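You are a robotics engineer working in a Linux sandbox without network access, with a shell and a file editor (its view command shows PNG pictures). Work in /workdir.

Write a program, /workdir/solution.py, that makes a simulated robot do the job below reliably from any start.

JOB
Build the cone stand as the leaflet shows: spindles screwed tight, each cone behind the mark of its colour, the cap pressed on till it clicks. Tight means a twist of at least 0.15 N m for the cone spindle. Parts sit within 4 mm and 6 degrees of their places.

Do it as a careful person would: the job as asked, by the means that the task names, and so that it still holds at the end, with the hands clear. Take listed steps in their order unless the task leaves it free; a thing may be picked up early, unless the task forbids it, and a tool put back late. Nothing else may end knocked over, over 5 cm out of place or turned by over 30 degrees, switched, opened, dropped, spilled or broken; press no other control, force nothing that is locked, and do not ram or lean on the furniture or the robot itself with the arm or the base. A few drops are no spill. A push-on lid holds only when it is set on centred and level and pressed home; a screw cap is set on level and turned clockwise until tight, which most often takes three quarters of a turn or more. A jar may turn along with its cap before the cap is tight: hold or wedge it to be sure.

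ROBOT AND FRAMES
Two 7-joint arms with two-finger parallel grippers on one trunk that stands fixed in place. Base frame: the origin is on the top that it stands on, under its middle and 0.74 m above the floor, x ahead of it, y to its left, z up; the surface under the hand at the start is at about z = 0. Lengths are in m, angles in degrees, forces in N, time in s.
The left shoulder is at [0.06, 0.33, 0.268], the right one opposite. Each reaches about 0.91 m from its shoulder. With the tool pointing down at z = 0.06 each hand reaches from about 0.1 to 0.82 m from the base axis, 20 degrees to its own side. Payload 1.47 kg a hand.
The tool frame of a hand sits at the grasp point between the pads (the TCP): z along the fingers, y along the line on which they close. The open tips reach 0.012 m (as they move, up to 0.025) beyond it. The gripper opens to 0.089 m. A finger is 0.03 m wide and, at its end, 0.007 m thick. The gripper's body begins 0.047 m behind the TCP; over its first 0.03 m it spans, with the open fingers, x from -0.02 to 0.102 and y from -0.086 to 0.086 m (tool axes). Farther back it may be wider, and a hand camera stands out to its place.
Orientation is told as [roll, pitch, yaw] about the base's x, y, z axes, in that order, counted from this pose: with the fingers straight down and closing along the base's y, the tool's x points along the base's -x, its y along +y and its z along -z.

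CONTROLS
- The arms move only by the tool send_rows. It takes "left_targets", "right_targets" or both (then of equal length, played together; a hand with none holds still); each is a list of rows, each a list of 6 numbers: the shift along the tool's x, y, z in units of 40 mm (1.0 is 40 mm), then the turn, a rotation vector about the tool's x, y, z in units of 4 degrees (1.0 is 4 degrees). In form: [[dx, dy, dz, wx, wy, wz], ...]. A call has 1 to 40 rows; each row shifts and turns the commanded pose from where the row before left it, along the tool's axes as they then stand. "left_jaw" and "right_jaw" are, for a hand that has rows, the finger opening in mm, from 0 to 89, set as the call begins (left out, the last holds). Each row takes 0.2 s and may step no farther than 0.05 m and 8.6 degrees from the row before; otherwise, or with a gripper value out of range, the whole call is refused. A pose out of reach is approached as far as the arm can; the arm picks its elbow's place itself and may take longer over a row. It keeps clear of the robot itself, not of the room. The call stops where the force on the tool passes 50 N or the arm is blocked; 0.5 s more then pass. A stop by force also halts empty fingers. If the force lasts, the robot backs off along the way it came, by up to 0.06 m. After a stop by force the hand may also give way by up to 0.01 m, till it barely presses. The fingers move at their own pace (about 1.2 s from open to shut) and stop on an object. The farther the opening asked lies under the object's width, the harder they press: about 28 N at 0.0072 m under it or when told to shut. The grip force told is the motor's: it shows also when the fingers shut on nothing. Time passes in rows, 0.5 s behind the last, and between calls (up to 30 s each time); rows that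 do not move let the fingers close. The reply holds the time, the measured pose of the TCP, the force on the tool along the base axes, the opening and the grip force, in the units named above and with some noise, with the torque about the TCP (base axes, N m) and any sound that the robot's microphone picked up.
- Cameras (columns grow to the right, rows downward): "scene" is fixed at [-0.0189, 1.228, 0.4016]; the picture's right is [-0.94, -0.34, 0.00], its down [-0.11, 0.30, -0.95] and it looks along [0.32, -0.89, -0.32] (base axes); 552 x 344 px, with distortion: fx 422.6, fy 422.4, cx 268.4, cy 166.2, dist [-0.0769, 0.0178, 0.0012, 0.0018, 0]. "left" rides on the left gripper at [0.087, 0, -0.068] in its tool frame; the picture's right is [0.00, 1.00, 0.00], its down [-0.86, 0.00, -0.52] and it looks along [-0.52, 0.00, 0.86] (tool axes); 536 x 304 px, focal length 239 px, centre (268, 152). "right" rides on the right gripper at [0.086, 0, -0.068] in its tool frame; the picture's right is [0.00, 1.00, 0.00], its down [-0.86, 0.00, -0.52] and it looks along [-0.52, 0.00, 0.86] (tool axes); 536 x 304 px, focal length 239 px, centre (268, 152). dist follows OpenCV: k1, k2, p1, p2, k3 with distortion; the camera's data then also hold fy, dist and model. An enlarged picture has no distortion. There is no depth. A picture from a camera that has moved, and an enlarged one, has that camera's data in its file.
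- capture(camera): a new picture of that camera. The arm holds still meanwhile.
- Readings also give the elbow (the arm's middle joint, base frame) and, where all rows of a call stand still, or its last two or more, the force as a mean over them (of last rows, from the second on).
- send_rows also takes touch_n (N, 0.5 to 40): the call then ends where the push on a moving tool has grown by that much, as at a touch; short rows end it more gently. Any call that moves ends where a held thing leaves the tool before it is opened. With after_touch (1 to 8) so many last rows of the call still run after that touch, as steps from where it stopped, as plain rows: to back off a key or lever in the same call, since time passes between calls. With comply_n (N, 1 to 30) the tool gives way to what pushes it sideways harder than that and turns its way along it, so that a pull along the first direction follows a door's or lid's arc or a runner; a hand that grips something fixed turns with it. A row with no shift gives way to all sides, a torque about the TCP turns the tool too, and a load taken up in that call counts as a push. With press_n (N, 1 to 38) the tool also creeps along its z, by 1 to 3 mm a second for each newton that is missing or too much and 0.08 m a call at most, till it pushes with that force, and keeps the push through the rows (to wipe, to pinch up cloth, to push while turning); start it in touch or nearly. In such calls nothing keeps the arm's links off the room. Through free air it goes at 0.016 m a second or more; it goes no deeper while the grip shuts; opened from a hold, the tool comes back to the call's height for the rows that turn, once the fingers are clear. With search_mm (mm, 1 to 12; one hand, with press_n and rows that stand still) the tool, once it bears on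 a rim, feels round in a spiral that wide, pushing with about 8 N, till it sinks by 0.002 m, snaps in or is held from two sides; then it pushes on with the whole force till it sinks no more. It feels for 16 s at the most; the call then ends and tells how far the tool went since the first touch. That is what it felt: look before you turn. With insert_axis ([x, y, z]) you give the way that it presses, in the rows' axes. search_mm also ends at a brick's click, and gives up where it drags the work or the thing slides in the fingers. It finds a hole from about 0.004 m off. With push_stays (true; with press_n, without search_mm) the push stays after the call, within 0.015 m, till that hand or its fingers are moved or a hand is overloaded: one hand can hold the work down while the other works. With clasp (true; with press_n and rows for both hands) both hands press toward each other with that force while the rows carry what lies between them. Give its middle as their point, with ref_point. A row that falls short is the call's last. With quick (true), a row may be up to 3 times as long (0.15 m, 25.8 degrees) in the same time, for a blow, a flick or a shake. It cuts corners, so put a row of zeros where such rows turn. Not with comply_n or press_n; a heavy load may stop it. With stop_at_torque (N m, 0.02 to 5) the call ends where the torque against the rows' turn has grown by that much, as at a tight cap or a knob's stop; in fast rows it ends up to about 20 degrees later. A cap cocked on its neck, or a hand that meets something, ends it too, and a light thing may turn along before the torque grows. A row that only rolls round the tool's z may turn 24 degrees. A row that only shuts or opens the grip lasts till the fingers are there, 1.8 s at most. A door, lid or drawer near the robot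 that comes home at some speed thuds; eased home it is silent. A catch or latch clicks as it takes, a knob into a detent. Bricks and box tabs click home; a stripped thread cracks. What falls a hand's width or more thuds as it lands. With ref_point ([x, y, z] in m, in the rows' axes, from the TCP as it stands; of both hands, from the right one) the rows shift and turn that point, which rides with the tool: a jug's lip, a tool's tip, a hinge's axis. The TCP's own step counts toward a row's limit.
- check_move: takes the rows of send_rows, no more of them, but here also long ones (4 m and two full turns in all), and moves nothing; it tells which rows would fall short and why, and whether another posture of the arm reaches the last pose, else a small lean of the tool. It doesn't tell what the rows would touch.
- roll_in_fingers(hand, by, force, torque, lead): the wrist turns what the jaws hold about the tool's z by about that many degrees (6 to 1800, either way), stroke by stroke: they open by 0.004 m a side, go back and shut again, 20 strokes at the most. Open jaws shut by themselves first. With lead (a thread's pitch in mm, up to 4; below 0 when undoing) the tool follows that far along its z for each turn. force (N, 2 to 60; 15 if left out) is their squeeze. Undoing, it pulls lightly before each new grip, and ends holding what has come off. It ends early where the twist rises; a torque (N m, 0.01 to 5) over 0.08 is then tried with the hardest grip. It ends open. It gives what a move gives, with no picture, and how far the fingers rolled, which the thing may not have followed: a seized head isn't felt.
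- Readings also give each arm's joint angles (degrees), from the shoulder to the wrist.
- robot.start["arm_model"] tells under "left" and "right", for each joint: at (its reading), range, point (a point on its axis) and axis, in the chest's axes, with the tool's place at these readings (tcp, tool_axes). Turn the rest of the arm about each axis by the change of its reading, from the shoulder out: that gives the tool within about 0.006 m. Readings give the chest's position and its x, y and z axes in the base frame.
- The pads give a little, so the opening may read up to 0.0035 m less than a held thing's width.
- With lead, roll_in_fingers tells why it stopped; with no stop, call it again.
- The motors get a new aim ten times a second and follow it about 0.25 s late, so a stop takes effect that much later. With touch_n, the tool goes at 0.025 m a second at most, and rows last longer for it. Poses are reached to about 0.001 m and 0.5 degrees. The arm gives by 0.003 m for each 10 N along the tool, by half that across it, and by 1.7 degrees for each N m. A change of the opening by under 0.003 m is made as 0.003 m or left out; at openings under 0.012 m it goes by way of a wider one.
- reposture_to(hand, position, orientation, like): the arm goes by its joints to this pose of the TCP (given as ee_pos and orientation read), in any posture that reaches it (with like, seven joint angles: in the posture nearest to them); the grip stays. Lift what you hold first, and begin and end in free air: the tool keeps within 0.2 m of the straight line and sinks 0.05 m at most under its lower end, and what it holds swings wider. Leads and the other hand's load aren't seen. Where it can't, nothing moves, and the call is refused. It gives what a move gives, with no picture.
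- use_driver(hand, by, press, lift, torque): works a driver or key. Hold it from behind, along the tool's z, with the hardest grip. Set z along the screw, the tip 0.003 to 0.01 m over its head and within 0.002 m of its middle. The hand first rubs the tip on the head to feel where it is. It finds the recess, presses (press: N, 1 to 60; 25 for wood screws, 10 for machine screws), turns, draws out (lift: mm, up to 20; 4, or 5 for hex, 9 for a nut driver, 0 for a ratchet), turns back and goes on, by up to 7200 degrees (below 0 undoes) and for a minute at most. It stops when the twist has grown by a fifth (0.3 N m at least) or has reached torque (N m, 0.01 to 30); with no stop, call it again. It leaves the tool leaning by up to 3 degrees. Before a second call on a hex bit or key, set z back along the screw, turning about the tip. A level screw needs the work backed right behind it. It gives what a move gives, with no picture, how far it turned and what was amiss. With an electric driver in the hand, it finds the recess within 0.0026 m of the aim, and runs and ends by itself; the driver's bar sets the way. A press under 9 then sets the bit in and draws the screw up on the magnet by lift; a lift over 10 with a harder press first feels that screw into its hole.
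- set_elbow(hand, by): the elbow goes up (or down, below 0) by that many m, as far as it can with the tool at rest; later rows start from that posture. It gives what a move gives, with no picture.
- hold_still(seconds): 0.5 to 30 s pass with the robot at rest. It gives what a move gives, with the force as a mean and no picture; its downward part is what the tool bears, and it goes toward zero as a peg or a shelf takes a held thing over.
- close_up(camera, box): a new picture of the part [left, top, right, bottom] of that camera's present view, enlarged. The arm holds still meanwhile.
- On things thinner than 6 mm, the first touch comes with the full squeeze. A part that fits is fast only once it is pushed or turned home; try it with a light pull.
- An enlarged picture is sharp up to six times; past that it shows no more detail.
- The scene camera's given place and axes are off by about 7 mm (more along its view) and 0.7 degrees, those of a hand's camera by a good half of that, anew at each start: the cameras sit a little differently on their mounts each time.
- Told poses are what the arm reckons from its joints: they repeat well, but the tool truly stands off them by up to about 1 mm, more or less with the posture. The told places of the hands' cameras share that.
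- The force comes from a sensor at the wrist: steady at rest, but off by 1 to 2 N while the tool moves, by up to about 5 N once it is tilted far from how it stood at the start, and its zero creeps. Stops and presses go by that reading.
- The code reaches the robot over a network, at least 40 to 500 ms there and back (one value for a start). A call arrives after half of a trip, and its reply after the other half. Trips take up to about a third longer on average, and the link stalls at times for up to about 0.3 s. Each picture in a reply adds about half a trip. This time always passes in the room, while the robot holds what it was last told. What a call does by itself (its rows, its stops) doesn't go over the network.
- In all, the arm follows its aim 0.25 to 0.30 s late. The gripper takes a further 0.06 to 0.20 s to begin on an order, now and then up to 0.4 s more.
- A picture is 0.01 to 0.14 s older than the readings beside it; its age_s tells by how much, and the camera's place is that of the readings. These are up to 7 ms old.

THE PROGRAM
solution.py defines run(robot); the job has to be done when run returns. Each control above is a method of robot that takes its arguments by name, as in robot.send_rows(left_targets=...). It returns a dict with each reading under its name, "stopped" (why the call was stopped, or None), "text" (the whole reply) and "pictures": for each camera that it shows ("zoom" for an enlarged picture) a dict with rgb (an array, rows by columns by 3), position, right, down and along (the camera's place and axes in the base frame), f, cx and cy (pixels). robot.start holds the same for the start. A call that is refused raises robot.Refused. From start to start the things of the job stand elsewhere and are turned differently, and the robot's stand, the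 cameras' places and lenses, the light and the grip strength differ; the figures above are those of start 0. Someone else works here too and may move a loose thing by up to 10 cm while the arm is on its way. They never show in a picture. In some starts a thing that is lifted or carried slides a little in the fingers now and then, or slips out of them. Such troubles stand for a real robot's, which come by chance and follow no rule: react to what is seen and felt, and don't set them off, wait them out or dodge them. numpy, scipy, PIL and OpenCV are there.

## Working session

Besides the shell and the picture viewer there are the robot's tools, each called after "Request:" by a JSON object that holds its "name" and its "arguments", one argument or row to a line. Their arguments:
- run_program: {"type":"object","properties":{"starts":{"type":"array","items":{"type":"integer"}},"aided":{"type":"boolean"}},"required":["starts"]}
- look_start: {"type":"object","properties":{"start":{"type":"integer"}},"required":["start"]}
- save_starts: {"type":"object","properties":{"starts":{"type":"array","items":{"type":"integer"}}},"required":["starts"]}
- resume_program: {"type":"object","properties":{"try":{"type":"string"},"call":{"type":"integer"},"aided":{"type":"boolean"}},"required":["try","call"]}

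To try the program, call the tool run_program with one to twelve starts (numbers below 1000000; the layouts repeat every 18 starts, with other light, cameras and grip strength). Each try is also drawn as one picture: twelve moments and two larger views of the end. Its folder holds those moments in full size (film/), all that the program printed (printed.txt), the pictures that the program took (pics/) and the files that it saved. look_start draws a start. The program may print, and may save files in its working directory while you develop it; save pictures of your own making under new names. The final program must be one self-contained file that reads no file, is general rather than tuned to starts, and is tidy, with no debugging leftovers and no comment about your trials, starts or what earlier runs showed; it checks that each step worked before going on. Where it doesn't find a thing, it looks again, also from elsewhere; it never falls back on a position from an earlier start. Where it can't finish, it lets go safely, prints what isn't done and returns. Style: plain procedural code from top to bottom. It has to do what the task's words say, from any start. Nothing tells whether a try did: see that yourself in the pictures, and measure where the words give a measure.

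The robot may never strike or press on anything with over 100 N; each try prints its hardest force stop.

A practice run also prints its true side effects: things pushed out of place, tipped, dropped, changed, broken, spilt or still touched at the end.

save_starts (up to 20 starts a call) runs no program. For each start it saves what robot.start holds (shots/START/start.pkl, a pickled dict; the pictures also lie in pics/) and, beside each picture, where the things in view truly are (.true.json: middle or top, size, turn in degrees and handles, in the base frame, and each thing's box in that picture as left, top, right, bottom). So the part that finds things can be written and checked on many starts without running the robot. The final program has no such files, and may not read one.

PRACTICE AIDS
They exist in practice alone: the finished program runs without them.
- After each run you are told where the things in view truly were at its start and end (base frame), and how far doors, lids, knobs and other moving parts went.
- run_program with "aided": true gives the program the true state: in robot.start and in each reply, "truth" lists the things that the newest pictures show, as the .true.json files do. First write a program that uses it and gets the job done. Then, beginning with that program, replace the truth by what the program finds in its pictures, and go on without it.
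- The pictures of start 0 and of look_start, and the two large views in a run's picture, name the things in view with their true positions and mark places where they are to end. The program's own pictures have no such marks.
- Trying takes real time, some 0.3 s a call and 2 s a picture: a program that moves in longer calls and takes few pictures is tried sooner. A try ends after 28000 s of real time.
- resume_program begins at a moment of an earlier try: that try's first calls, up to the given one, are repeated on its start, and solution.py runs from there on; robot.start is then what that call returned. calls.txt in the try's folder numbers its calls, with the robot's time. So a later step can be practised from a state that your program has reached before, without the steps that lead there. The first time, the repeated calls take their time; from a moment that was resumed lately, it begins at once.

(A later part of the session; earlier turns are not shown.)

View /workdir/runs/029_start1025/film.png

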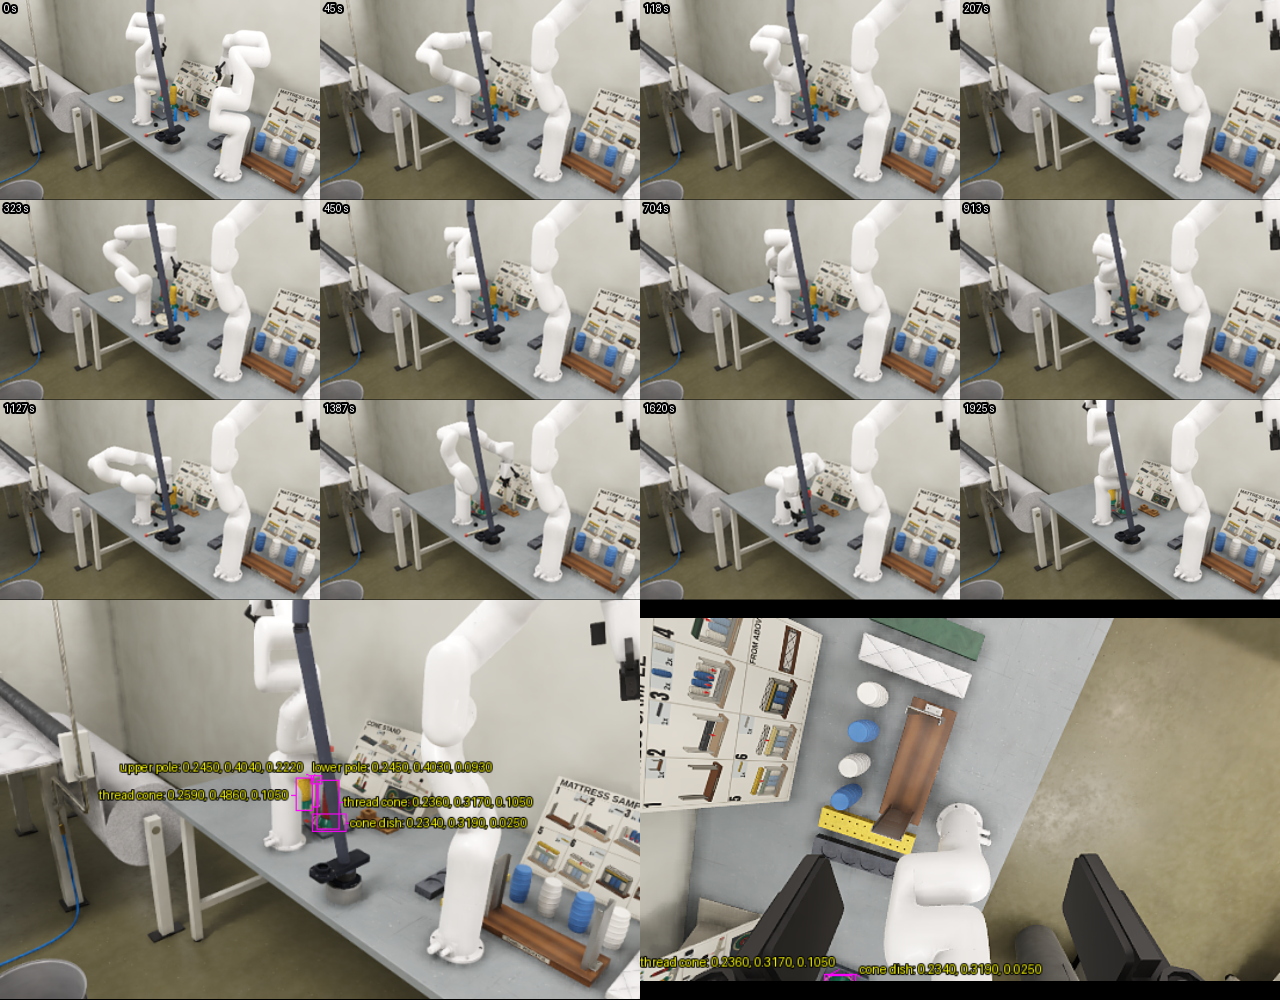

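```bash
cd /workdir && sed -n 770,890p runs/029_start1025/log.txt | grep -v "^   match" | sed -e 's/ F\[[^]]*\] M\[[^]]*\]//' | cut -c1-230
```

```text
PLAN pick bar left tilt -20 cost 4.3 at [ 42.5 158.8   0. ] lean 0 [ 30. -55.  37. 172.  44.  80.  24.]
#776 t1456 repost l {like: [5, -56, 7, 135, 12, 108, 7]} p[202.6 244.5 358.6] g32.4 q[ 6 -56  7 135 12 108  8]  
#777 t1457 repost l {like: [32, -53, 14, 133, 24, 115, 38]} p[ 77.1 153.7 358.8] g32.4 q[ 32 -53 14 133 24 115 37]  
#778 t1459 send_r l {targets: 7} p[ 77.2 153.6 108.2] g32.4 q[ 36 -52 32 172 40 76 28]  
#779 t1461 send_r l {targets: 1, jaw: 40.0} p[ 77.1 153.4 108.5] g40.4 q[ 36 -52 32 172 40 76 28]  
#783 t1465 send_r l {targets: 9, touch_n: 5} p[ 62.9 155.9  70.6] g40.4 q[ 44 -45 32 177 44 64 30]  
#785 t1471 send_r l {targets: 15, touch_n: 5} p[ 47.4 158.2  28.5] g40.4 q[120 -57 -82 179 -57 52 96]  
NOTE inspect 177 bar sup 0.79 share 0.77 [ 41.4 159.4   0. ]
#787 t1473 send_r l {targets: 1, jaw: 0.0} p[ 47.6 158.   28.9] g24.0 q[120 -57 -82 179 -57 52 96]  
#788 t1475 send_r l {targets: 9, touch_n: 15} p[ 48.3 157.6  52.7] g0.0 q[116 -64 -74 179 -51 61 96] STOP stopped in row 6 (left hand): the held thing left the tool; the commanded pose is now the measured one stopped in row 6 (lef
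PRINT Trouble: the bar slipped out of the fingers.
#789 t1477 send_r l {targets: 1, jaw: 30.0} p[ 48.1 157.5  52.8] g30.0 q[116 -64 -74 179 -51 61 96]  
#790 t1479 send_r l {targets: 6} p[ 48.  157.4 132.3] g30.0 q[118 -79 -54 173 -33 79 100]  
#793 t1481 send_r l {targets: 4} p[ 48.  157.3 257.2] g30.0 q[128 -79 -35 156 -16 93 107]  
#794 t1483 repost l {like: [73, -70, -22, 149, -8, 91, 68]} p[183.6 185.  309.2] g30.0 q[ 72 -70 -21 149 -7 90 66]  
#795 t1485 repost l {like: [26, -66, -11, 143, -4, 90, 34]} p[259.4 291.4 359.5] g30.0 q[ 25 -66 -11 143 -4 90 34]  
#796 t1487 repost l {like: [-23, -61, 0, 136, 0, 90, 0]} p[262.5 417.6 399.9] g30.0 q[-23 -60  0 136  0 89  0]  
#797 t1488 send_r l {targets: 1} p[262.5 417.4 399.9] g30.0 q[-23 -61  0 136  0 89  0]  
#799 t1490 repost l {like: [7, -53, 0, 134, 0, 85, 0]} p[316.2 299.6 400. ] g30.0 q[ 7 -54  0 134  0 85  0]  
#800 t1491 send_r l {targets: 1} p[316.2 299.6 400. ] g30.0 q[ 7 -53  0 134  0 85  0]  
#802 t1494 send_r l {targets: 1, jaw: 89.0} p[316.2 299.6 399.9] g88.8 q[ 7 -53  0 134  0 85  0]  
#803 t1495 repost l {like: [36, -48, 0, 130, 0, 90, 20]} p[267.3 180.1 390. ] g88.8 q[ 37 -48  0 130  0 90 20]  
#804 t1497 repost l {like: [65, -42, 0, 127, 0, 95, 39]} p[167.1 100.  381.5] g88.8 q[ 64 -42  0 127  0 95 39]  
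#805 t1498 send_r l {targets: 1} p[167.3 100.3 381.4] g88.8 q[ 64 -42  0 127  0 95 39]  
PRINT Trouble: no clear way for the left hand.
PRINT Trouble: no clear way for the left hand.
#807 t1500 repost l {like: [44, -66, 0, 135, 0, 111, 82]} p[147.7 247.5 381.4] g88.8 q[ 40 -66  1 136  1 111 80]  
#808 t1501 send_r l {targets: 1} p[147.8 247.5 381.4] g88.8 q[ 40 -66  1 136  1 111 80]  
#810 t1504 repost l {like: [81, -34, -1, 122, 0, 92, 20]} p[111.2  39.3 381.2] g88.8 q[ 78 -34  1 122  1 92 18]  
#811 t1505 send_r l {targets: 1} p[111.4  39.6 381.2] g88.8 q[ 78 -34  1 122  1 92 18]  
#813 t1524 repost l {like: [73, -54, 0, 149, 0, 85, 46]} p[124.9 121.2 281.3] g88.8 q[ 70 -54  2 149  2 84 45]  
#814 t1525 send_r l {targets: 1} p[124.9 121.  281.5] g88.8 q[ 70 -54  2 149  2 84 44]  
PRINT Trouble: no clear way for the left hand.
#817 t1527 send_r l {targets: 3} p[125.2 121.  381.4] g88.8 q[ 70 -49  2 130  1 98 44]  
#818 t1530 repost l {like: [107, -57, 1, 133, 1, 104, -21]} p[  2.6 168.5 384.3] g88.8 q[108 -57  1 133  0 104 -20]  
#819 t1532 repost l {like: [139, -66, 3, 135, 3, 110, -90]} p[-46.5 264.6 380.8] g88.8 q[137 -66  4 135  3 110 -92]  
#820 t1533 send_r l {targets: 1} p[-46.6 264.1 369. ] g88.8 q[137 -67  4 138  4 109 -92]  
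#823 t1536 repost l {like: [90, -68, 2, 138, 2, 110, -4]} p[ 47.9 208.1 369. ] g88.8 q[ 88 -68  2 138  3 110 -7]  
#824 t1539 repost l {like: [44, -68, 0, 138, 0, 110, 82]} p[147.5 247.6 369.4] g88.8 q[ 40 -68  1 138  1 110 80]  
#825 t1540 send_r l {targets: 1} p[147.4 247.5 369.4] g88.8 q[ 40 -68  1 138  1 110 80]  
NOTE found bar [ 41.5 158.8  -0.8] lean 1
PLAN pick bar left tilt 10 cost 6.0 at [ 41.5 158.8  -0.8] lean 1 [  66.  -14.    5.  155. -165.  -44.   51.]
#828 t1560 send_r l {targets: 1} p[147.7 247.2 387.7] g88.8 q[ 40 -66  1 134  1 112 79]  
#829 t1563 repost l {like: [81, -64, -9, 133, -3, 109, 0]} p[120.9 201.7 392. ] g88.8 q[ 78 -63 -8 133 -2 109 -2]  
#830 t1565 repost l {like: [123, -62, -19, 132, -7, 106, -78]} p[ 59.5 156.3 387.6] g88.8 q[122 -61 -19 131 -7 106 -79]  
#831 t1568 send_r l {targets: 7} p[ 58.6 156.9 112.6] g88.8 q[108 -70 -39 178 -28 70 -86]  
#832 t1569 send_r l {targets: 1, jaw: 40.0} p[ 58.9 156.8 112.7] g39.6 q[108 -70 -39 178 -28 70 -86]  
#836 t1573 send_r l {targets: 8, touch_n: 5} p[ 52.2 156.9  73.4] g39.6 q[116 -72 -59 181 -49 68 -76]  
NOTE inspect 192 bar sup 0.92 share 0.91 [ 41.7 158.3  -0.8]
#838 t1576 send_r l {targets: 16, touch_n: 5} p[ 54.7 155.3  59.2] g39.6 q[121 -75 -69 180 -61 71 -70] STOP stopped in row 7 (left hand): the arm was blocked (forearm on something outside); the commanded pose is now the measured o
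PRINT Trouble: the fingers met something on the way to the bar.
#839 t1577 send_r l {targets: 4} p[ 58.9 157.1 112.8] g39.6 q[123 -84 -55 176 -46 83 -70]  the left forearm leant on something, up to 19 N | hardest press of base, trunk or arm so far: 50 N | stops so far: 1
PLAN pick bar left tilt 10 cost 8.0 at [ 41.7 158.3  -0.8] lean 1 [120. -15.   0. 156. 166. -43. -58.]
#841 t1583 send_r l {targets: 8} p[ 58.3 157.7 412.9] g39.6 q[143 -65 -22 126 -13 112 -63]  hardest press of base, trunk or arm so far: 50 N | stops so far: 1
#842 t1585 repost l {like: [97, -62, 0, 126, 0, 109, -3]} p[ 44.6 185.8 433.1] g39.6 q[ 98 -62 -1 126 -1 109 -1]  hardest press of base, trunk or arm so far: 50 N | stops so far: 1
#843 t1588 repost l {like: [62, -62, 20, 127, 9, 109, 66]} p[ 24.6 161.7 412. ] g39.6 q[ 59 -63 20 127 10 109 64]  hardest press of base, trunk or arm so far: 50 N | stops so far: 1
#844 t1591 send_r l {targets: 8} p[ 25.  162.4 112.7] g39.6 q[ 99 -67 22 181 11 66 94]  hardest press of base, trunk or arm so far: 50 N | stops so far: 1
#848 t1595 send_r l {targets: 8, touch_n: 5} p[ 30.7 161.5  73.2] g39.6 q[147 -73 -52 181 -59 79 140]  the left upper arm leant on something, up to 5 N | hardest press of base, trunk or arm so far: 50 N | stops so far: 1
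NOTE inspect 195 bar sup 0.9 share 0.91 [ 40.9 158.9  -0.8]
#850 t1598 send_r l {targets: 15, touch_n: 5} p[ 35.1 161.1  57.8] g39.6 q[152 -79 -64 181 -71 87 145] STOP stopped in row 7 (left hand): the arm was blocked (upper arm on something outside); the commanded pose is now the measured
PRINT Trouble: the fingers met something on the way to the bar.
#851 t1599 send_r l {targets: 4} p[ 26.1 163.  112.5] g39.6 q[159 -84 -48 176 -54 95 147]  the left upper arm leant on something, up to 30 N | hardest press of base, trunk or arm so far: 50 N | stops so far: 2
PLAN pick bar left tilt -20 cost 9.4 at [ 40.9 158.9  -0.8] lean 1 [  7.  81. 125. 170. -59. 106. -10.]
#853 t1623 send_r l {targets: 7} p[ 25.7 163.8 385.6] g39.6 q[150 -59 -13 131 -20 113 128]  the left upper arm leant on something, up to 18 N | hardest press of base, trunk or arm so far: 50 N | stops so far: 2
#854 t1625 repost l {like: [105, -28, 32, 123, -23, 121, 80]} p[-17.  153.1 385. ] g39.6 q[102 -29 35 123 -22 121 78]  hardest press of base, trunk or arm so far: 50 N | stops so far: 2
#855 t1627 repost l {like: [81, -18, 61, 118, -26, 131, 22]} p[-38.3 152.9 385.7] g39.6 q[ 80 -19 62 118 -26 130 22]  hardest press of base, trunk or arm so far: 50 N | stops so far: 2
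#856 t1629 repost l {like: [39, 30, 125, 111, -23, 142, 10]} p[-55.5 161.7 385.7] g39.6 q[ 39 30 125 111 -22 142 10]  hardest press of base, trunk or arm so far: 50 N | stops so far: 2
#857 t1631 repost l {like: [7, 59, 159, 127, -28, 127, -24]} p[  6.1 166.  385. ] g39.6 q[ 8 59 158 127 -28 128 -24]  hardest press of base, trunk or arm so far: 50 N | stops so far: 2
#858 t1633 send_r l {targets: 7} p[  6.9 166.3 110.2] g39.6 q[ -8 66 136 173 -50 90 -21]  hardest press of base, trunk or arm so far: 50 N | stops so far: 2
#861 check left hand would fall short: row 2, 3 (row 2: the arm would meet the robot's body; short by 0.009 m and 0.0 degrees; another posture of the arm reaches the last pose)
PRINT Trouble: the arm cannot come at the bar that way.
PLAN pick bar left tilt -20 cost 11.4 at [ 42.3 158.9  -0.8] lean 1 [ 29. -56.  38. 172.  44.  81.  22.]
PRINT Trouble: no clear way for the left hand.
PLAN shove bar cost 9.0 [-79.2 170.1  31. ] [  3.7 156.8  31. ] lean 28 [122.  -8.  13. 146.  -2.  69. -50.]
#864 t1680 send_r l {targets: 4} p[  7.6 166.4 230.7] g39.6 q[ -4 69 153 157 -34 107 -26]  hardest press of base, trunk or arm so far: 50 N | stops so far: 2
#865 reposture_to {'like': [33, 45, 119, 142, -16, 118, -30]} REFUSED the robot refused: it found no way there; nothing moved
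#866 reposture_to {'like': [14, 57, 136, 149, -25, 113, -28]} REFUSED the robot refused: it found no way there; nothing moved
#867 reposture_to {'like': [5, 63, 144, 153, -30, 110, -27]} REFUSED the robot refused: it found no way there; nothing moved
#868 reposture_to {'like': [0, 66, 148, 155, -32, 109, -26]} REFUSED the robot refused: it found no way there; nothing moved
#869 t1683 send_r l {targets: 2} p[  8.  166.8 271.4] g39.6 q[ -3 67 156 150 -32 112 -26]  hardest press of base, trunk or arm so far: 50 N | stops so far: 2
#870 reposture_to {'like': [34, 42, 120, 133, -14, 123, -32]} REFUSED the robot refused: it found no way there; nothing moved
#871 reposture_to {'like': [16, 54, 138, 142, -23, 118, -29]} REFUSED the robot refused: it found no way there; nothing moved
#872 reposture_to {'like': [6, 61, 147, 146, -27, 115, -28]} REFUSED the robot refused: it found no way there; nothing moved
#873 reposture_to {'like': [2, 64, 151, 148, -30, 114, -27]} REFUSED the robot refused: it found no way there; nothing moved
#874 t1685 send_r l {targets: 2} p[  8.4 166.7 311.4] g39.6 q[ -2 64 158 143 -30 117 -28]  hardest press of base, trunk or arm so far: 50 N | stops so far: 2
#875 t1687 repost l {like: [37, 38, 120, 124, -14, 129, -33]} p[-52.6 196.9 311.2] g39.6 q[ 37 38 120 124 -14 129 -33]  hardest press of base, trunk or arm so far: 50 N | stops so far: 2
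#876 t1689 repost l {like: [90, -7, 49, 119, -9, 126, -57]} p[-66.2 176.6 311.3] g39.6 q[ 89 -7 50 119 -9 126 -57]  hardest press of base, trunk or arm so far: 50 N | stops so far: 2
#877 t1691 repost l {like: [126, -21, 8, 122, -1, 106, -53]} p[-110.4  146.1  311.1] g39.6 q[123 -21 11 122 -1 106 -54]  hardest press of base, trunk or arm so far: 50 N | stops so far: 2
#878 t1693 send_r l {targets: 6} p[-110.8  146.1  105.3] g39.6 q[120 -8 16 146 -1 69 -50]  hardest press of base, trunk or arm so far: 50 N | stops so far: 2
#879 t1695 send_r l {targets: 1, jaw: 0.0} p[-110.7  146.1  105.3] g0.0 q[120 -8 16 146 -1 69 -50]  hardest press of base, trunk or arm so far: 50 N | stops so far: 2
#881 t1700 send_r l {targets: 22, touch_n: 5} p[-78.7 170.   29.3] g0.0 q[118 -1 16 157 -4 53 -48]  hardest press of base, trunk or arm so far: 50 N | stops so far: 2
#882 t1706 send_r l {targets: 22, touch_n: 6} p[  4.5 156.9  30.7] g0.0 q[113 -8  6 165 -13 51 -56]  hardest press of base, trunk or arm so far: 50 N | stops so far: 2
#883 t1708 send_r l {targets: 6} p[-35.2 134.6 105.4] g0.0 q[115 -15  9 154 -7 68 -58]  hardest press of base, trunk or arm so far: 50 N | stops so far: 2
#885 t1710 send_r l {targets: 8} p[-34.6 135.7 399.7] g0.0 q[116 -26  7 113 -7 120 -66]  hardest press of base, trunk or arm so far: 50 N | stops so far: 2
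#886 t1713 send_r l {targets: 1, jaw: 89.0} p[-34.6 135.9 399.6] g88.8 q[116 -26  7 113 -7 120 -66]  hardest press of base, trunk or arm so far: 50 N | stops so far: 2
PRINT Trouble: no clear way for the left hand.
PRINT Trouble: no clear way for the left hand.
#887 t1714 repost l {like: [115, -63, 0, 135, 0, 108, -90]} p[  0.4 201.9 381.5] g88.8 q[114 -63  0 135  0 108 -91]  hardest press of base, trunk or arm so far: 50 N | stops so far: 2
#888 t1716 send_r l {targets: 1} p[  0.4 201.8 381.8] g88.8 q[114 -63  0 135  0 108 -91]  hardest press of base, trunk or arm so far: 50 N | stops so far: 2
#890 t1719 repost l {like: [70, -63, 0, 135, 0, 108, 0]} p[107.3 199.6 381.3] g88.8 q[ 68 -64  0 135  1 108 -2]  hardest press of base, trunk or arm so far: 50 N | stops so far: 2
#891 t1722 repost l {like: [25, -64, 0, 135, 0, 109, 90]} p[182.9 271.3 381.7] g88.8 q[ 23 -64  1 135  1 109 88]  hardest press of base, trunk or arm so far: 50 N | stops so far: 2
#892 t1723 send_r l {targets: 1} p[182.7 271.3 381.8] g88.8 q[ 23 -64  1 135  1 109 88]  hardest press of base, trunk or arm so far: 50 N | stops so far: 2
#894 t1726 repost l {like: [54, -30, 1, 119, 1, 90, 20]} p[240.3  67.9 381.9] g88.8 q[ 52 -30  3 119  1 91 19]  hardest press of base, trunk or arm so far: 50 N | stops so far: 2
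#895 t1726 send_r l {targets: 1} p[240.3  68.3 381.9] g88.8 q[ 52 -30  3 119  1 91 19]  hardest press of base, trunk or arm so far: 50 N | stops so far: 2
#897 t1744 repost l {like: [72, -39, -1, 142, -1, 77, 0]} p[152.2  60.2 281.3] g88.8 q[ 70 -38  1 142  0 77 -1]  hardest press of base, trunk or arm so far: 50 N | stops so far: 2
#898 t1744 send_r l {targets: 1} p[152.2  60.2 281.3] g88.8 q[ 70 -38  1 142  0 77 -1]  hardest press of base, trunk or arm so far: 50 N | stops so far: 2
#901 t1747 repost l {like: [49, -49, 1, 147, 1, 82, 48]} p[212.3 145.8 280.9] g88.8 q[ 47 -49  2 147  2 82 47]  hardest press of base, trunk or arm so far: 50 N | stops so far: 2
#902 t1748 send_r l {targets: 1} p[212.3 145.4 281.1] g88.8 q[ 47 -49  2 147  2 82 46]  hardest press of base, trunk or arm so far: 50 N | stops so far: 2
#905 t1752 repost l {like: [74, -60, 0, 151, 0, 89, -30]} p[110.8 144.4 284.6] g88.8 q[ 73 -60  1 151  1 89 -31]  hardest press of base, trunk or arm so far: 50 N | stops so far: 2
#906 t1754 repost l {like: [99, -71, 0, 155, 0, 96, -108]} p[ 38.7 184.2 281.2] g88.8 q[ 98 -71  0 155  0  96 -108]  hardest press of base, trunk or arm so far: 50 N | stops so far: 2
#907 t1755 send_r l {targets: 1} p[ 38.8 184.1 281.3] g88.8 q[ 98 -71  0 155  0  96 -108]  hardest press of base, trunk or arm so far: 50 N | stops so far: 2
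NOTE found bar [120.7 145.8   0. ] lean 0
```

```bash
cd /workdir && sed -n 200,285p src/60_plan.py; sed -n 110,162p src/70_handle.py; grep -n "def attempt" -A12 src/*.py | cut -d- -f3- | cut -c1-130; grep -n "def find_again" -A45 src/57_fallen.py | cut -d- -f2- | cut -c1-130
```

```text
def plan_detour(thing, choices, rested):
    """A transfer to an open place from which the thing is easier to take, upright if that can be; or None."""
    if thing.kind == "bar" and lean(rested) > 140:
        return plan_rollover(thing, choices)
    plans, others = [], surroundings(thing)[1]
    for rank, spot in enumerate(open_spots(thing)):
        for attitude, tips in [(a, False) for a in RESTS[thing.kind]] + [(a, True) for a in TIPPED.get(thing.kind, [])]:
            if lean(attitude) > lean(rested) + 30 or (tips and lean(attitude) > lean(rested) - 10):
                continue
            goals = [shift(*spot) @ turn(z=yaw) @ on_table(thing.kind, attitude) for yaw in range(0, 360, 20)]
            goals = [goal for goal in goals if clearance(body_balls(thing, goal), others) > 0.015]
            delay = 4 * (lean(rested) > 30 and abs(lean(attitude) - lean(rested)) < 20 and thing.kind in TIPPED)
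            ways = [(0, goals)] if lean(attitude) < 50 else [(righting_cost(thing, goal), [goal]) for goal in goals]
            for later, some in sorted(ways, key=lambda way: way[0])[:8]:
                plan = best_transfer(thing, choices, some, 0.04)
                if plan:
                    plan.cost, plan.tips = max(plan.cost, later + delay) + 0.2 * later + 0.3 * rank, tips
                    plans.append(plan)
        if plans and rank > 1:
            break
    return min(plans, key=lambda plan: plan.cost, default=None)


def shoving_pose(thing, along, attitude, height):
    """The pose, in this attitude, with the shut fingertips this high and just behind the thing."""
    spheres, own = hand_balls(0), solids([thing])
    turned = moved_balls(attitude, spheres)
    tip = apply(attitude, [0, 0, finger_tip(0)])
    pose = shift(*(middle(thing) - tip)[:2], height - (turned[:, 2] - turned[:, 3]).min()) @ attitude
    while clearance(moved_balls(pose, spheres), own) < 0.004:
        pose = shift(*-0.003 * along) @ pose
    return pose


def taking_cost(thing, pose):
    """How hard it would be to take the thing if it lay at this pose."""
    before, thing.pose = thing.pose, pose
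    costs = [pickup.cost for pickup in pickups(thing)]
    thing.pose = before
    return min(costs + [10])


def lanes(thing):
    """Free ways for the thing along the table, as (cost, direction, length), the best first."""
    others, body = surroundings(thing)[1], body_balls(thing, thing.pose)
    squeeze = min(clearance(body, others), 0.003) - 0.003
    is_lying, found = 30 < lean(thing.pose) < 150, []
    for swing, length in itertools.product(range(0, 360, 30), (0.04, 0.06, 0.08, 0.1, 0.12)):
        direction = heading(thing.pose[:, 2 if is_lying else 0]) + swing
        way = length * turn(z=direction)[:3, 0]
        if clearance(moved_balls(line_of(np.eye(4), shift(*way)), body), others) > squeeze:
            cost = spot_costs(thing, (middle(thing) + way)[None, :2])[0][0]
            found.append((cost + length / 0.1 + 2 * is_lying * (swing % 180 > 0), direction, length))
    return sorted(found)[:10]


def shove_along(thing, direction, length):
    """The easiest way to push the thing that far with the shut fingers; or None."""
    things, _, room = surroundings(thing)
    along, plans = turn(z=direction)[:3, 0], []
    for yaw, tilt, roll, height in itertools.product((0, 180, 90, 270), (0, 20, -20, 35, -35), (0, 20, -20, 30, -30),
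                                                     (0.004, 0.015)):
        cost = np.hypot(tilt, roll) / 40 + (yaw % 180 > 0) + (height > 0.01) / 2
        if height > top(thing) - 0.007 or any(plan.cost < cost for plan in plans):
            continue
        start = shoving_pose(thing, along, turn(z=direction + yaw) @ DOWN @ turn(y=tilt) @ turn(x=roll), height)
        end = shift(*(length + 0.004) * along) @ start
        if all(hand_room(pose, 0, 0, room, []) > 0.002 for pose in line_of(start, end, 0.03)):
            arms = [stance(state.main, pose, pose @ shift(z=-BACK_OFF), things) for pose in (start, end)]
            if all(arms):
                plans.append(SimpleNamespace(start=start, end=end, angles=arms[0].angles,
                                             cost=cost + max(arm.cost for arm in arms)))
    return min(plans, key=lambda plan: plan.cost, default=None)


def plan_shove(thing):
    """The best straight push that brings a hemmed-in thing to where it can be taken; or None."""
    best = None
    for cost, direction, length in lanes(thing):
        plan = (not best or cost < best.cost) and shove_along(thing, direction, length)
        if plan:
            plan.cost += cost + taking_cost(thing, shift(*(plan.end - plan.start)[:3, 3]) @ thing.pose) / 2
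            best = min(best or plan, plan, key=lambda option: option.cost)
    return best


    travel(hand, raised(plan.goal @ load.grasp, plan.rise), plan.angles)
    state.retreats[hand] = tcp(hand)
    measure_load(hand)
    if not move(hand, raised(plan.goal @ load.grasp, 0.008), 0.004, touch_n=4)["stopped"]:
        if not lower(hand, 0.011, 2):
            lower(hand, 0.011, 2)
    thing.pose = shift(*(thing.pose - plan.goal)[:2, 3]) @ plan.goal
    thing.detours += 1
    state.tried.pop()
    let_go(hand)
    if plan.tips:
        thing.lost = True
        move(hand, shift(*-0.022 * tcp(hand)[:2, 2]) @ state.aims[hand], 0.002, touch_n=8)
        state.retreats[hand] = tcp(hand) @ shift(z=-BACK_OFF)
    retreat(hand)
    if thing.lost:
        find_again(thing)
    else:
        look_at(hand, thing, 0.012)


def carry(thing, plan):
    pick(thing, plan.pickup)
    set_down(state.main, plan)


def shove(thing, plan):
    """Pushes the thing along the table with the shut fingers, and finds it again."""
    hand, planned = state.main, thing.pose
    state.tried.append(plan.start)
    travel(hand, plan.start @ shift(z=-BACK_OFF), plan.angles)
    set_jaw(hand, 0)
    look_at(hand, thing, 0.012)
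    state.retreats[hand] = tcp(hand)
    start, end = (shift(*(thing.pose - planned)[:3, 3]) @ pose for pose in (plan.start, plan.end))
    if apart(start, plan.start) > 0.005 or move(hand, start, 0.004, touch_n=5)["stopped"]:
        raise Failed("the fingers cannot get behind the %s" % thing.kind)
    move(hand, end, 0.004, touch_n=6)
    thing.pose, thing.lost = shift(*(tcp(hand) - start)[:2, 3]) @ thing.pose, True
    thing.detours += 1
    state.retreats[hand] = shift(*(start - end)[:3, 3] / 10) @ tcp(hand) @ shift(z=-BACK_OFF)
    retreat(hand)
    find_again(thing)


def put_aside(hand):
    """Frees the hand: what it holds goes to an open place or, failing that, back to where it was taken."""
    load = state.loads[hand]
    if load:
        back = SimpleNamespace(goal=load.rested, rise=0.04, angles=None, tips=False)
        set_down(hand, plan_detour(load.thing, [load], load.rested) or back)


src/10_shapes.py:26:def attempt(action, *arguments):
    """Does the action, and tells whether that worked."""
    try:
        action(*arguments)
    except Failed as trouble:
        print("Trouble: %s." % trouble)
        return False
    return True


# ---------------------------------------------------------------- poses

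DOWN = np.diag([-1.0, 1.0, -1.0, 1.0])
193:def find_again(thing):
    for hand in HANDS:
        rise(hand)
    put(thing, find("base", middle(thing), []).pose if thing is state.base else find_part(thing))
    thing.lost = False
```

```bash
cd /workdir && for d in runs/02[4-9]_start*; do [ -f $d/log.txt ] || continue; n=$(grep -c "leant on" $d/log.txt); [ $n -gt 0 ] && { echo "$d $n"; grep -o "^#[0-9]* \|q\[[^]]*\]\|the [a-z ]* leant on[^|]*" <(grep "leant on" $d/log.txt | head -4) | tr '\n' ' '; echo; }; done; sed -n 88,145p runs/029_start1025/log.txt | cut -c1-175
```

```text
runs/029_start1025 6
#838  q[121 -75 -69 180 -61 71 -70] the commanded pose is now the measured one the left forearm leant on something, up to 51 N  #839  q[123 -84 -55 176 -46 83 -70] the left forearm leant on something, up to 19 N  #848  q[147 -73 -52 181 -59 79 140] the left upper arm leant on something, up to 5 N  #850  q[152 -79 -64 181 -71 87 145] the commanded pose is now the measured one the left upper arm leant on something, up to 29 N  
PLAN pick dish left tilt -20 cost 0.7 at [383.5 670.7   0. ] lean 0 [-48.  30.   2.  94.  -0.  76.   2.]
#101 t207 repost l {like: [-48, 30, 2, 94, 0, 76, 2]} p[408.5 698.8 111.9] F[0.4, -0.2, 0.6] M[0.05, 0.01, -0.02] g88.4 q[-46 30 -1 94  1 76  1]  
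#102 t208 send_r l {targets: 1} p[408.4 698.6 112.1] F[0.6, -0.2, 0.6] M[0.05, 0.06, -0.02] g88.4 q[-46 30 -1 94  1 76  1]  
#103 t210 send_r l {targets: 1, jaw: 40.0} p[408.5 698.6 112. ] F[0.3, -0.4, 0.6] M[0.08, 0.01, -0.02] g40.0 q[-46 30 -1 94  1 76  1]  
   match o12 v29 dish sup 1.00 n 110 share 0.85 d [-0.5 -0.2  0. ] [ 0.  0. -0.] at [383.  670.4   0. ]
#107 t214 send_r l {targets: 9, touch_n: 5} p[398.6 686.9  74.4] F[0.3, -0.3, 0.5] M[0.06, 0.01, -0.01] g40.0 q[-46 30 -1 100  1 70  1]  
   match o13 v30 dish sup 0.93 n 103 share 0.79 d [ 0.1 -0.   0. ] [ 0.  0. -0.] at [383.1 670.4   0. ]
#109 t218 send_r l {targets: 15, touch_n: 5} p[388.3 675.7  32. ] F[0.1, -0.1, 0.5] M[0.04, -0.02, -0.01] g40.0 q[-46 32 -1 105  1 63  1]  
   match o14 v31 dish sup 0.96 n 97 share 0.75 d [0.3 0.5 0. ] [ 0.  0. -0.] at [383.4 670.9   0. ]
#111 t220 send_r l {targets: 1, jaw: 0.0} p[388.4 675.8  32.4] F[0.5, -0.1, 0.4] M[0.04, 0.0, -0.02] g23.2 q[-46 32 -1 105  1 63  1]  
#112 t223 send_r l {targets: 8, touch_n: 15} p[387.7 675.3  72.5] F[0.3, -0.2, -0.3] M[0.04, 0.02, -0.02] g23.2 q[-46 28 -1 104  1 68  1]  
#114 t225 repost l {like: [-36, -3, -11, 135, 0, 68, 2]} p[286.2 574.  135.7] F[0.2, 0.3, -0.6] M[-0.04, 0.01, 0.01] g23.2 q[-45 -3 -3 135  0 68  1]  
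#115 t227 repost l {like: [-35, -33, -5, 158, 1, 74, 10]} p[224.7 449.1 152.1] F[0.4, -0.1, -0.1] M[0.04, 0.04, -0.02] g23.2 q[-34 -33 -5 158  1 74 11]  
#116 t228 repost l {like: [-12, -43, 0, 170, 13, 70, 32]} p[229.8 320.1 119.1] F[0.4, -0.3, 0.0] M[0.06, 0.02, -0.03] g23.2 q[-12 -43  0 170 13 70 32]  
#117 t229 send_r l {targets: 1} p[230.  320.4 119.2] F[0.4, -0.3, -0.1] M[0.05, 0.03, -0.03] g23.2 q[-12 -43  0 170 13 70 32]  
   match o15 v32 dish sup 0.92 n 97 share 0.75 d [-0.4 -0.1 -0.1] [-0.  -0.2  0. ] at [225.1 314.8  87.1]
   match o16 v33 base sup 0.98 n 205 share 0.57 d [ 0.4 -0.4  0. ] [0.  0.  0.1] at [224.6 399.5   0. ]
#120 t231 send_r l {targets: 1} p[230.  320.4 119.2] F[0.3, -0.3, -0.1] M[0.06, 0.01, -0.02] g23.2 q[-12 -43  0 170 13 70 32]  
#121 t233 hold_s l {seconds: 0.5} p[230.  320.4 119.2] F[0.4, -0.2, -0.2] M[0.04, 0.03, -0.02] g23.2 q[-12 -43  0 170 13 70 32]  
#122 t235 send_r l {targets: 9, touch_n: 5} p[229.2 319.9  78.7] F[0.3, -0.3, 0.1] M[0.06, 0.01, -0.02] g23.2 q[-11 -36  0 174 15 58 30]  
#123 t237 send_r l {targets: 3} p[229.2 319.9  80.9] F[0.3, -0.2, 0.0] M[0.05, 0.01, -0.02] g23.2 q[-11 -37  1 174 14 59 30]  
#124 t240 send_r l {targets: 12, touch_n: 3} p[229.2 320.2  68.9] F[0.7, 0.2, 0.1] M[0.04, 0.0, -0.01] g23.2 q[-11 -34  0 175 15 55 29]  
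   rim [-0.3  0.2] sunk 5.3 [0.7 0.2 0.1]
#125 t242 send_r l {targets: 15, touch_n: 4} p[229.8 320.   59. ] F[0.6, 0.2, 0.0] M[0.09, 0.0, -0.02] g23.2 q[-11 -31  0 175 16 52 28] STOP stopped in row 6 (left hand): the 
#126 t243 hold_s l {seconds: 0.5} p[230.  320.2  60.2] F[1.3, 2.8, -0.6] M[0.13, -0.02, -0.03] g23.2 q[-11 -32  0 175 16 53 28]  
#127 t244 send_r l {targets: 1} p[229.5 320.9  62. ] F[0.3, -2.2, -0.2] M[0.0, 0.04, -0.01] g23.2 q[-11 -32  0 175 16 53 28]  
#128 t247 send_r l {targets: 12, touch_n: 4} p[230.5 320.9  53.4] F[0.6, -0.1, 1.1] M[0.05, 0.03, -0.03] g23.2 q[-10 -29  0 175 16 50 28] STOP stopped in row 11 (left hand): t
#129 t248 hold_s l {seconds: 0.5} p[229.6 321.4  53.4] F[0.5, -0.2, 0.8] M[0.04, 0.01, -0.02] g23.2 q[-10 -30  0 175 16 50 28]  
#130 t249 send_r l {targets: 1} p[229.3 321.3  54.6] F[3.0, -1.3, -0.2] M[0.03, -0.08, 0.0] g23.2 q[-11 -30  0 176 16 51 28]  
#131 t251 send_r l {targets: 8, touch_n: 4} p[229.7 321.6  53.4] F[0.6, -0.1, 0.5] M[-0.02, -0.01, 0.0] g23.2 q[-11 -30  0 176 16 50 28] STOP stopped in row 5 (left hand): the
#132 t252 hold_s l {seconds: 0.5} p[229.4 321.4  53.6] F[3.1, -1.2, -0.3] M[0.02, -0.08, 0.01] g23.2 q[-10 -30  0 176 16 50 28]  
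#133 t253 send_r l {targets: 1} p[229.4 321.   54.3] F[1.4, -0.8, -0.6] M[0.01, 0.02, -0.01] g23.2 q[-11 -30  0 176 16 51 28]  
#134 t255 send_r l {targets: 8, touch_n: 4} p[229.7 321.5  53.4] F[0.2, -0.3, 0.3] M[0.03, 0.01, -0.02] g23.2 q[-10 -30  0 175 16 50 28] STOP stopped in row 5 (left hand): the
#135 t256 hold_s l {seconds: 0.5} p[229.7 321.5  53.4] F[0.3, -0.3, 0.3] M[0.05, 0.01, -0.02] g23.2 q[-10 -30  0 175 16 50 28]  
#136 t258 send_r l {targets: 1} p[229.5 321.4  54.2] F[0.5, -0.3, -0.2] M[0.05, 0.04, -0.03] g23.2 q[-11 -30  0 175 16 51 28]  
#137 t259 send_r l {targets: 8, touch_n: 4} p[229.8 321.5  53.3] F[0.1, -0.3, 0.3] M[0.05, -0.03, -0.02] g23.2 q[-10 -29  0 175 16 50 28] STOP stopped in row 4 (left hand): th
#138 t260 hold_s l {seconds: 0.5} p[229.4 320.7  53.5] F[0.6, -0.1, 0.3] M[0.06, -0.03, -0.01] g23.2 q[-10 -30  0 176 16 50 28]  
#139 t261 send_r l {targets: 1} p[229.6 320.2  54.8] F[2.3, 1.4, -0.6] M[0.08, -0.03, -0.01] g23.2 q[-10 -30  0 176 16 51 28]  
#140 t263 send_r l {targets: 8, touch_n: 4} p[229.6 320.6  53.2] F[0.4, -0.1, 0.3] M[0.04, 0.0, 0.0] g23.2 q[-10 -30  0 176 16 50 28] STOP stopped in row 5 (left hand): the fo
#141 t264 hold_s l {seconds: 0.5} p[229.6 320.6  53.2] F[0.1, -0.3, 0.5] M[0.07, -0.01, -0.01] g23.2 q[-10 -30  0 176 16 50 28]  
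#142 t265 send_r l {targets: 1} p[229.7 320.2  54.4] F[2.0, 1.8, -0.5] M[0.08, -0.03, -0.01] g23.2 q[-10 -30  0 176 16 51 28]  
#143 t267 send_r l {targets: 8, touch_n: 4} p[229.4 320.7  53.4] F[0.7, 0.1, 0.4] M[0.02, 0.01, -0.03] g23.2 q[-10 -30  0 176 16 50 28] STOP stopped in row 6 (left hand): the 
#144 t268 hold_s l {seconds: 0.5} p[229.4 320.7  53.4] F[0.4, -0.1, 0.3] M[0.05, 0.01, -0.03] g23.2 q[-10 -30  0 176 16 50 28]  
#145 t270 send_r l {targets: 1} p[229.5 320.1  54.3] F[2.2, 1.7, -0.4] M[0.08, -0.02, -0.02] g23.2 q[-10 -30  0 176 16 51 28]  
#146 t271 send_r l {targets: 8, touch_n: 4} p[229.3 320.7  53.4] F[0.7, -0.2, 0.6] M[0.0, 0.01, -0.01] g23.2 q[-10 -30  0 176 16 50 28] STOP stopped in row 5 (left hand): the 
#147 t273 hold_s l {seconds: 0.5} p[229.3 320.3  53.5] F[2.4, 1.2, 0.1] M[0.09, -0.05, -0.03] g23.2 q[-10 -30  0 176 16 50 28]  
#148 t274 send_r l {targets: 1} p[229.3 320.6  54.2] F[1.5, 0.1, -0.5] M[0.09, -0.03, -0.03] g23.2 q[-10 -30  0 176 16 51 28]  
PRINT Trouble: the dish jams above its place.
#149 t279 send_r l {targets: 22, touch_n: 6} p[229.4 320.1 119.5] F[0.3, -0.1, -0.2] M[0.03, 0.02, -0.03] g23.2 q[-12 -44  0 170 13 70 32]  
#150 t280 send_r l {targets: 1} p[229.3 320.  119.3] F[0.4, -0.3, -0.2] M[0.06, 0.03, -0.04] g23.2 q[-12 -44  0 170 13 70 32]  
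   match o17 v34 dish sup 0.28 n 97 share 0.75 d [1.3 0.  0.7] [ 0.1  0.9 -0. ] at [225.3 315.4  86. ]
   match o18 v34 dish sup 0.93 n 97 share 0.75 d [ 1.1 -0.1  2.6] [-0.1 -0.4  0. ] at [224.5 314.5  84.4]
#153 t282 send_r l {targets: 2} p[229.4 320.  170.4] F[0.2, -0.2, -0.5] M[0.04, 0.01, -0.02] g23.2 q[-13 -49  0 164 12 81 34]  
#154 t284 repost l {like: [20, -47, 0, 163, -9, 81, -27]} p[228.8 309.3 169.2] F[0.5, 0.7, -0.1] M[-0.1, 0.05, 0.04] g23.2 q[ 19 -47  1 163 -9 81 -27]  
#155 t286 send_r l {targets: 2} p[229.1 309.6 122.1] F[0.4, 0.9, 0.4] M[-0.15, 0.02, 0.04] g23.2 q[ 19 -42  0 169 -10 70 -26]  
   match o19 v35 dish sup 0.95 n 97 share 0.75 d [0.  0.  0.1] [ 0. -0. -0.] at [224.7 315.   87.1]
#157 t288 send_r l {targets: 2} p[168.1 258.1 121.6] F[0.5, 0.8, 0.4] M[-0.11, 0.03, 0.03] g0.0 q[ 31 -52 10 173  3 77 -15] STOP stopped in row 2 (left hand): the held thing l
PRINT Trouble: the dish slipped out of the fingers.
```

```bash
cd /workdir && n=$(grep -n "CHECKPOINT.*done dish" runs/029_start1052/log.txt | head -1 | cut -d: -f1); tail -n +$n runs/029_start1052/log.txt | head -62 | grep -v "^   match" | sed -e 's/ F\[[^]]*\] M\[[^]]*\]//' | cut -c1-300; echo ......; grep -B7 "did not get" runs/029_start1034/log.txt | tail -17 | sed -e 's/ F\[[^]]*\] M\[[^]]*\]//' | cut -c1-300
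```

```text
CHECKPOINT 80 done dish real 345
PLAN pick dish right tilt 0 cost 0.1 at [156.3 216.1   0. ] lean 0 [ 82.  23.  -2. 106.   1.  51.  22.]
#82 t157 send_r r {targets: 2} p[ 260.3 -214.5  189.7] g40.0 q[ 29 -25  1 146  0 82  0]  
#83 t159 repost r {like: [41, -4, 13, 123, 1, 72, 10]} p[287.1  -4.3 204.3] g40.0 q[ 39 -4 16 123  2 72 10]  
#84 reposture_to {'like': [82, 18, -2, 100, 1, 62, 22]} REFUSED the robot refused: it found no way there; nothing moved
#85 t160 repost r {like: [60, 7, 7, 112, 1, 67, 16]} p[241.2 112.3 201.5] g40.0 q[ 58  8  9 111  1 67 17]  
#86 reposture_to {'like': [82, 18, -2, 100, 1, 62, 22]} REFUSED the robot refused: it found no way there; nothing moved
#87 t162 repost r {like: [70, 13, 3, 106, 1, 64, 20]} p[203.9 167.1 195.9] g40.0 q[ 72 13  2 106  1 65 20]  
#88 reposture_to {'like': [82, 18, -2, 100, 1, 62, 22]} REFUSED the robot refused: it found no way there; nothing moved
#89 t163 repost r {like: [77, 15, 0, 103, 1, 63, 21]} p[182.2 192.5 193. ] g40.0 q[ 73 16  4 103  0 64 22]  
#90 reposture_to {'like': [82, 18, -2, 100, 1, 62, 22]} REFUSED the robot refused: it found no way there; nothing moved
#91 t164 send_r r {targets: 1} p[181.9 192.4 201.8] g40.0 q[ 73 15  4 102  0 65 22]  right hand out of reach, approached as far as the arm can: row 1 (row 1: the arm would meet the other arm; short by 0.028 m and 0.0 degrees)
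PRINT Trouble: the right hand did not get where it should (out of reach).
PLAN pick dish right tilt 0 cost 1.4 at [156.3 216.1   0. ] lean 0 [ 82.  23.  -2. 106.   1.  51.  82.]
#92 reposture_to {'like': [82, 23, -2, 106, 1, 51, 82]} REFUSED the robot refused: it found no way there; nothing moved
#93 t169 repost r {like: [77, 19, 1, 104, 0, 58, 52]} p[168.5 206.9 157.5] g40.0 q[ 77 19  1 104  0 58 52]  
#94 reposture_to {'like': [82, 23, -2, 106, 1, 51, 82]} REFUSED the robot refused: it found no way there; nothing moved
#95 reposture_to {'like': [79, 21, 0, 105, 1, 54, 67]} REFUSED the robot refused: it found no way there; nothing moved
#96 reposture_to {'like': [78, 20, 1, 104, 1, 56, 60]} REFUSED the robot refused: it found no way there; nothing moved
#97 t171 send_r r {targets: 2} p[168.9 206.5 166.3] g40.0 q[ 77 19  2 103  0 59 52]  right hand out of reach, approached as far as the arm can: row 1 (row 1: the arm would meet the other arm; short by 0.014 m and 0.0 degrees)
PRINT Trouble: the right hand did not get where it should (out of reach).
PLAN pick dish right tilt 0 cost 2.5 at [156.3 216.1   0. ] lean 0 [ 82.  23.  -2. 106.   1.  51. -98.]
PRINT Trouble: no clear way for the right hand.
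PLAN pick dish right tilt 0 cost 4.5 at [156.3 216.1   0. ] lean 0 [ 82.  23.  -2. 106.   1.  51. 142.]
#98 reposture_to {'like': [82, 23, -2, 106, 1, 51, 142]} REFUSED the robot refused: it found no way there; nothing moved
#99 reposture_to {'like': [79, 21, 0, 105, 1, 55, 97]} REFUSED the robot refused: it found no way there; nothing moved
#100 reposture_to {'like': [78, 20, 1, 104, 1, 57, 75]} REFUSED the robot refused: it found no way there; nothing moved
#101 t183 repost r {like: [77, 19, 1, 104, 1, 58, 63]} p[167.2 208.5 159.4] g40.0 q[ 78 19  0 104  1 58 63]  
#102 reposture_to {'like': [78, 20, 1, 104, 1, 57, 75]} REFUSED the robot refused: it found no way there; nothing moved
#103 t185 send_r r {targets: 1} p[167.6 208.2 164.4] g40.0 q[ 78 19  0 103  1 58 63]  right hand out of reach, approached as far as the arm can: row 1 (row 1: the arm would meet the other arm; short by 0.016 m and 0.0 degrees)
PRINT Trouble: the right hand did not get where it should (out of reach).
PLAN pick dish right tilt 0 cost 5.6 at [156.3 216.1   0. ] lean 0 [  80.   23.   -0.  106.    0.   51. -117.]
PRINT Trouble: no clear way for the right hand.
PLAN pick dish right tilt 10 cost 6.4 at [156.3 216.1   0. ] lean 0 [ 79.  15.   1. 121.  -2.  34.   4.]
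#104 t198 repost r {like: [79, 15, 1, 121, -2, 34, 4]} p[152.4 198.1 115. ] g40.0 q[ 76 15  4 122 -3 34  5]  
#105 t199 send_r r {targets: 1} p[152.4 198.3 115.3] g40.0 q[ 76 15  4 121 -3 34  5]  
#109 t203 send_r r {targets: 8, touch_n: 5} p[153.  205.1  76.4] g40.0 q[ 77 20  4 121 -4 29  6]  
#111 t207 send_r r {targets: 16, touch_n: 5} p[154.2 213.   31.8] g40.0 q[ 77 27  3 120 -5 23  7]  
#113 t209 send_r r {targets: 1, jaw: 0.0} p[155.1 212.6  32. ] g24.1 q[ 77 27  3 120 -5 23  7]  
#114 t212 send_r r {targets: 9, touch_n: 15} p[154.8 212.8  71.9] g24.1 q[ 76 22  4 119 -4 29  6]  
DETOUR to [169.8 107.2   0. ] lean 0 cost 6.7 [ 76.   6.   0. 142.   2.  21.  -6.]
#115 check right hand would fall short: row 5 (row 5: the arm would meet the other arm; short by 0.029 m and 0.0 degrees; no clear posture reaches the last pose from here; it does with the tool turned by [7.0, 29.0, 5.0] degrees about the base axes)
#116 t216 send_r r {targets: 7, touch_n: 10} p[151.8 201.  141.2] g24.1 q[ 75 12  6 120 -3 38  6]  
#117 t217 repost r {like: [76, 6, 0, 142, 2, 21, -6]} p[169.  102.9  72.5] g24.1 q[ 70  6  6 142  0 22 -5]  
#118 t218 send_r r {targets: 1} p[168.9 103.3  72.4] g24.1 q[ 70  6  6 142  0 22 -5]  
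#120 t221 send_r r {targets: 9, touch_n: 4} p[169.8 103.4  40.4] g24.1 q[ 73 12  2 142  1 16 -6]  
#121 t224 send_r r {targets: 12, touch_n: 2} p[169.2 103.5  32.2] g24.1 q[ 73 13  2 142  1 14 -6] STOP stopped in row 12 (right hand): the force on the tool changed by as much as was asked; the commanded pose now lies on the row's line, as far along as the tool got stopped in row 12 (right hand): th
   seated dish [169.8 107.1   0. ] lean 0.0
#122 t226 send_r r {targets: 1, jaw: 40.0} p[169.3 103.6  32.1] g40.0 q[ 73 13  2 142  1 14 -6]  
#123 t228 send_r r {targets: 6} p[166.3  88.1 115.2] g40.0 q[ 72 -3  3 144  2 29 -6]  
PLAN pick dish right tilt 0 cost 0.0 at [169.6 107.1   0. ] lean 0 [ 80.   6.  -4. 130.   1.  44.  -4.]
#125 t233 send_r r {targets: 2} p[169.4 105.9 113.7] g40.0 q[ 72  6  4 131  0 44 -4]  
#129 t237 send_r r {targets: 9, touch_n: 5} p[169.7 106.4  74.2] g40.0 q[ 72 10  4 132 -1 37 -3]  
#131 t241 send_r r {targets: 16, touch_n: 5} p[169.4 106.8  29.6] g40.0 q[ 72 17  4 133 -2 30 -2]  
......
#97 reposture_to {'like': [79, 21, 1, 105, 0, 55, 92]} REFUSED the robot refused: it found no way there; nothing moved
#98 reposture_to {'like': [77, 19, 2, 105, 0, 57, 69]} REFUSED the robot refused: it found no way there; nothing moved
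#99 reposture_to {'like': [77, 19, 2, 104, 0, 57, 58]} REFUSED the robot refused: it found no way there; nothing moved
#100 t186 send_r r {targets: 1} p[167.3 204.8 164.4] g39.9 q[ 76 18  3 104 -1 58 47]  right hand out of reach, approached as far as the arm can: row 1 (row 1: the arm would meet the other arm; short by 0.015 m and 0.0 degrees)
PRINT Trouble: the right hand did not get where it should (out of reach).
--
#554 t1040 send_r r {targets: 16, touch_n: 5} p[ 109.2 -239.9   31.7] g39.6 q[ 66 -3 12 165 -8 62 -4]  
   match o86 v103 cap sup 1.00 n 90 share 1.00 d [0.2 1.9 0. ] [0. 0. 0.] at [ 108.7 -257.     0. ]
#556 t1042 send_r r {targets: 1, jaw: 0.0} p[ 109.2 -239.6   31.7] g22.8 q[ 66 -3 12 165 -8 62 -4]  
#557 t1043 send_r r {targets: 9, touch_n: 15} p[ 109.  -240.    36.1] g22.8 q[ 66 -4 12 165 -8 63 -5]  right hand out of reach, approached as far as the arm can: row 2 (row 2: the arm would meet the robot's body; short by 0.004 m and 0.0 degrees)
#558 check right hand would fall short: row 1, 2, 3, 4, 5 (row 1: the arm would meet the robot's body; short by 0.03 m and 0.0 degrees; another posture of the arm reaches the last pose)
#559 t1046 send_r r {targets: 6, touch_n: 10} p[ 109.7 -191.2   49.9] g22.8 q[ 67  0 13 156 -7 68 -4]  
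#560 t1048 send_r r {targets: 3} p[ 110.1 -191.8  164.3] g22.8 q[ 71 -19  9 151 -4 93 -9]  
PRINT Trouble: the right hand did not get where it should (out of reach).
   match o87 v104 cap sup 1.00 n 56 share 0.62 d [-0.1 -0.1  0. ] [ 0.  -0.1 -0. ] at [ 109.8 -209.3  132.6]
#562 t1052 send_r r {targets: 3} p[ 111.1 -191.5  254.2] g22.8 q[ 70 -26  9 141 -5 109 -12]  
PRINT Trouble: the right hand did not get where it should (out of reach).
```

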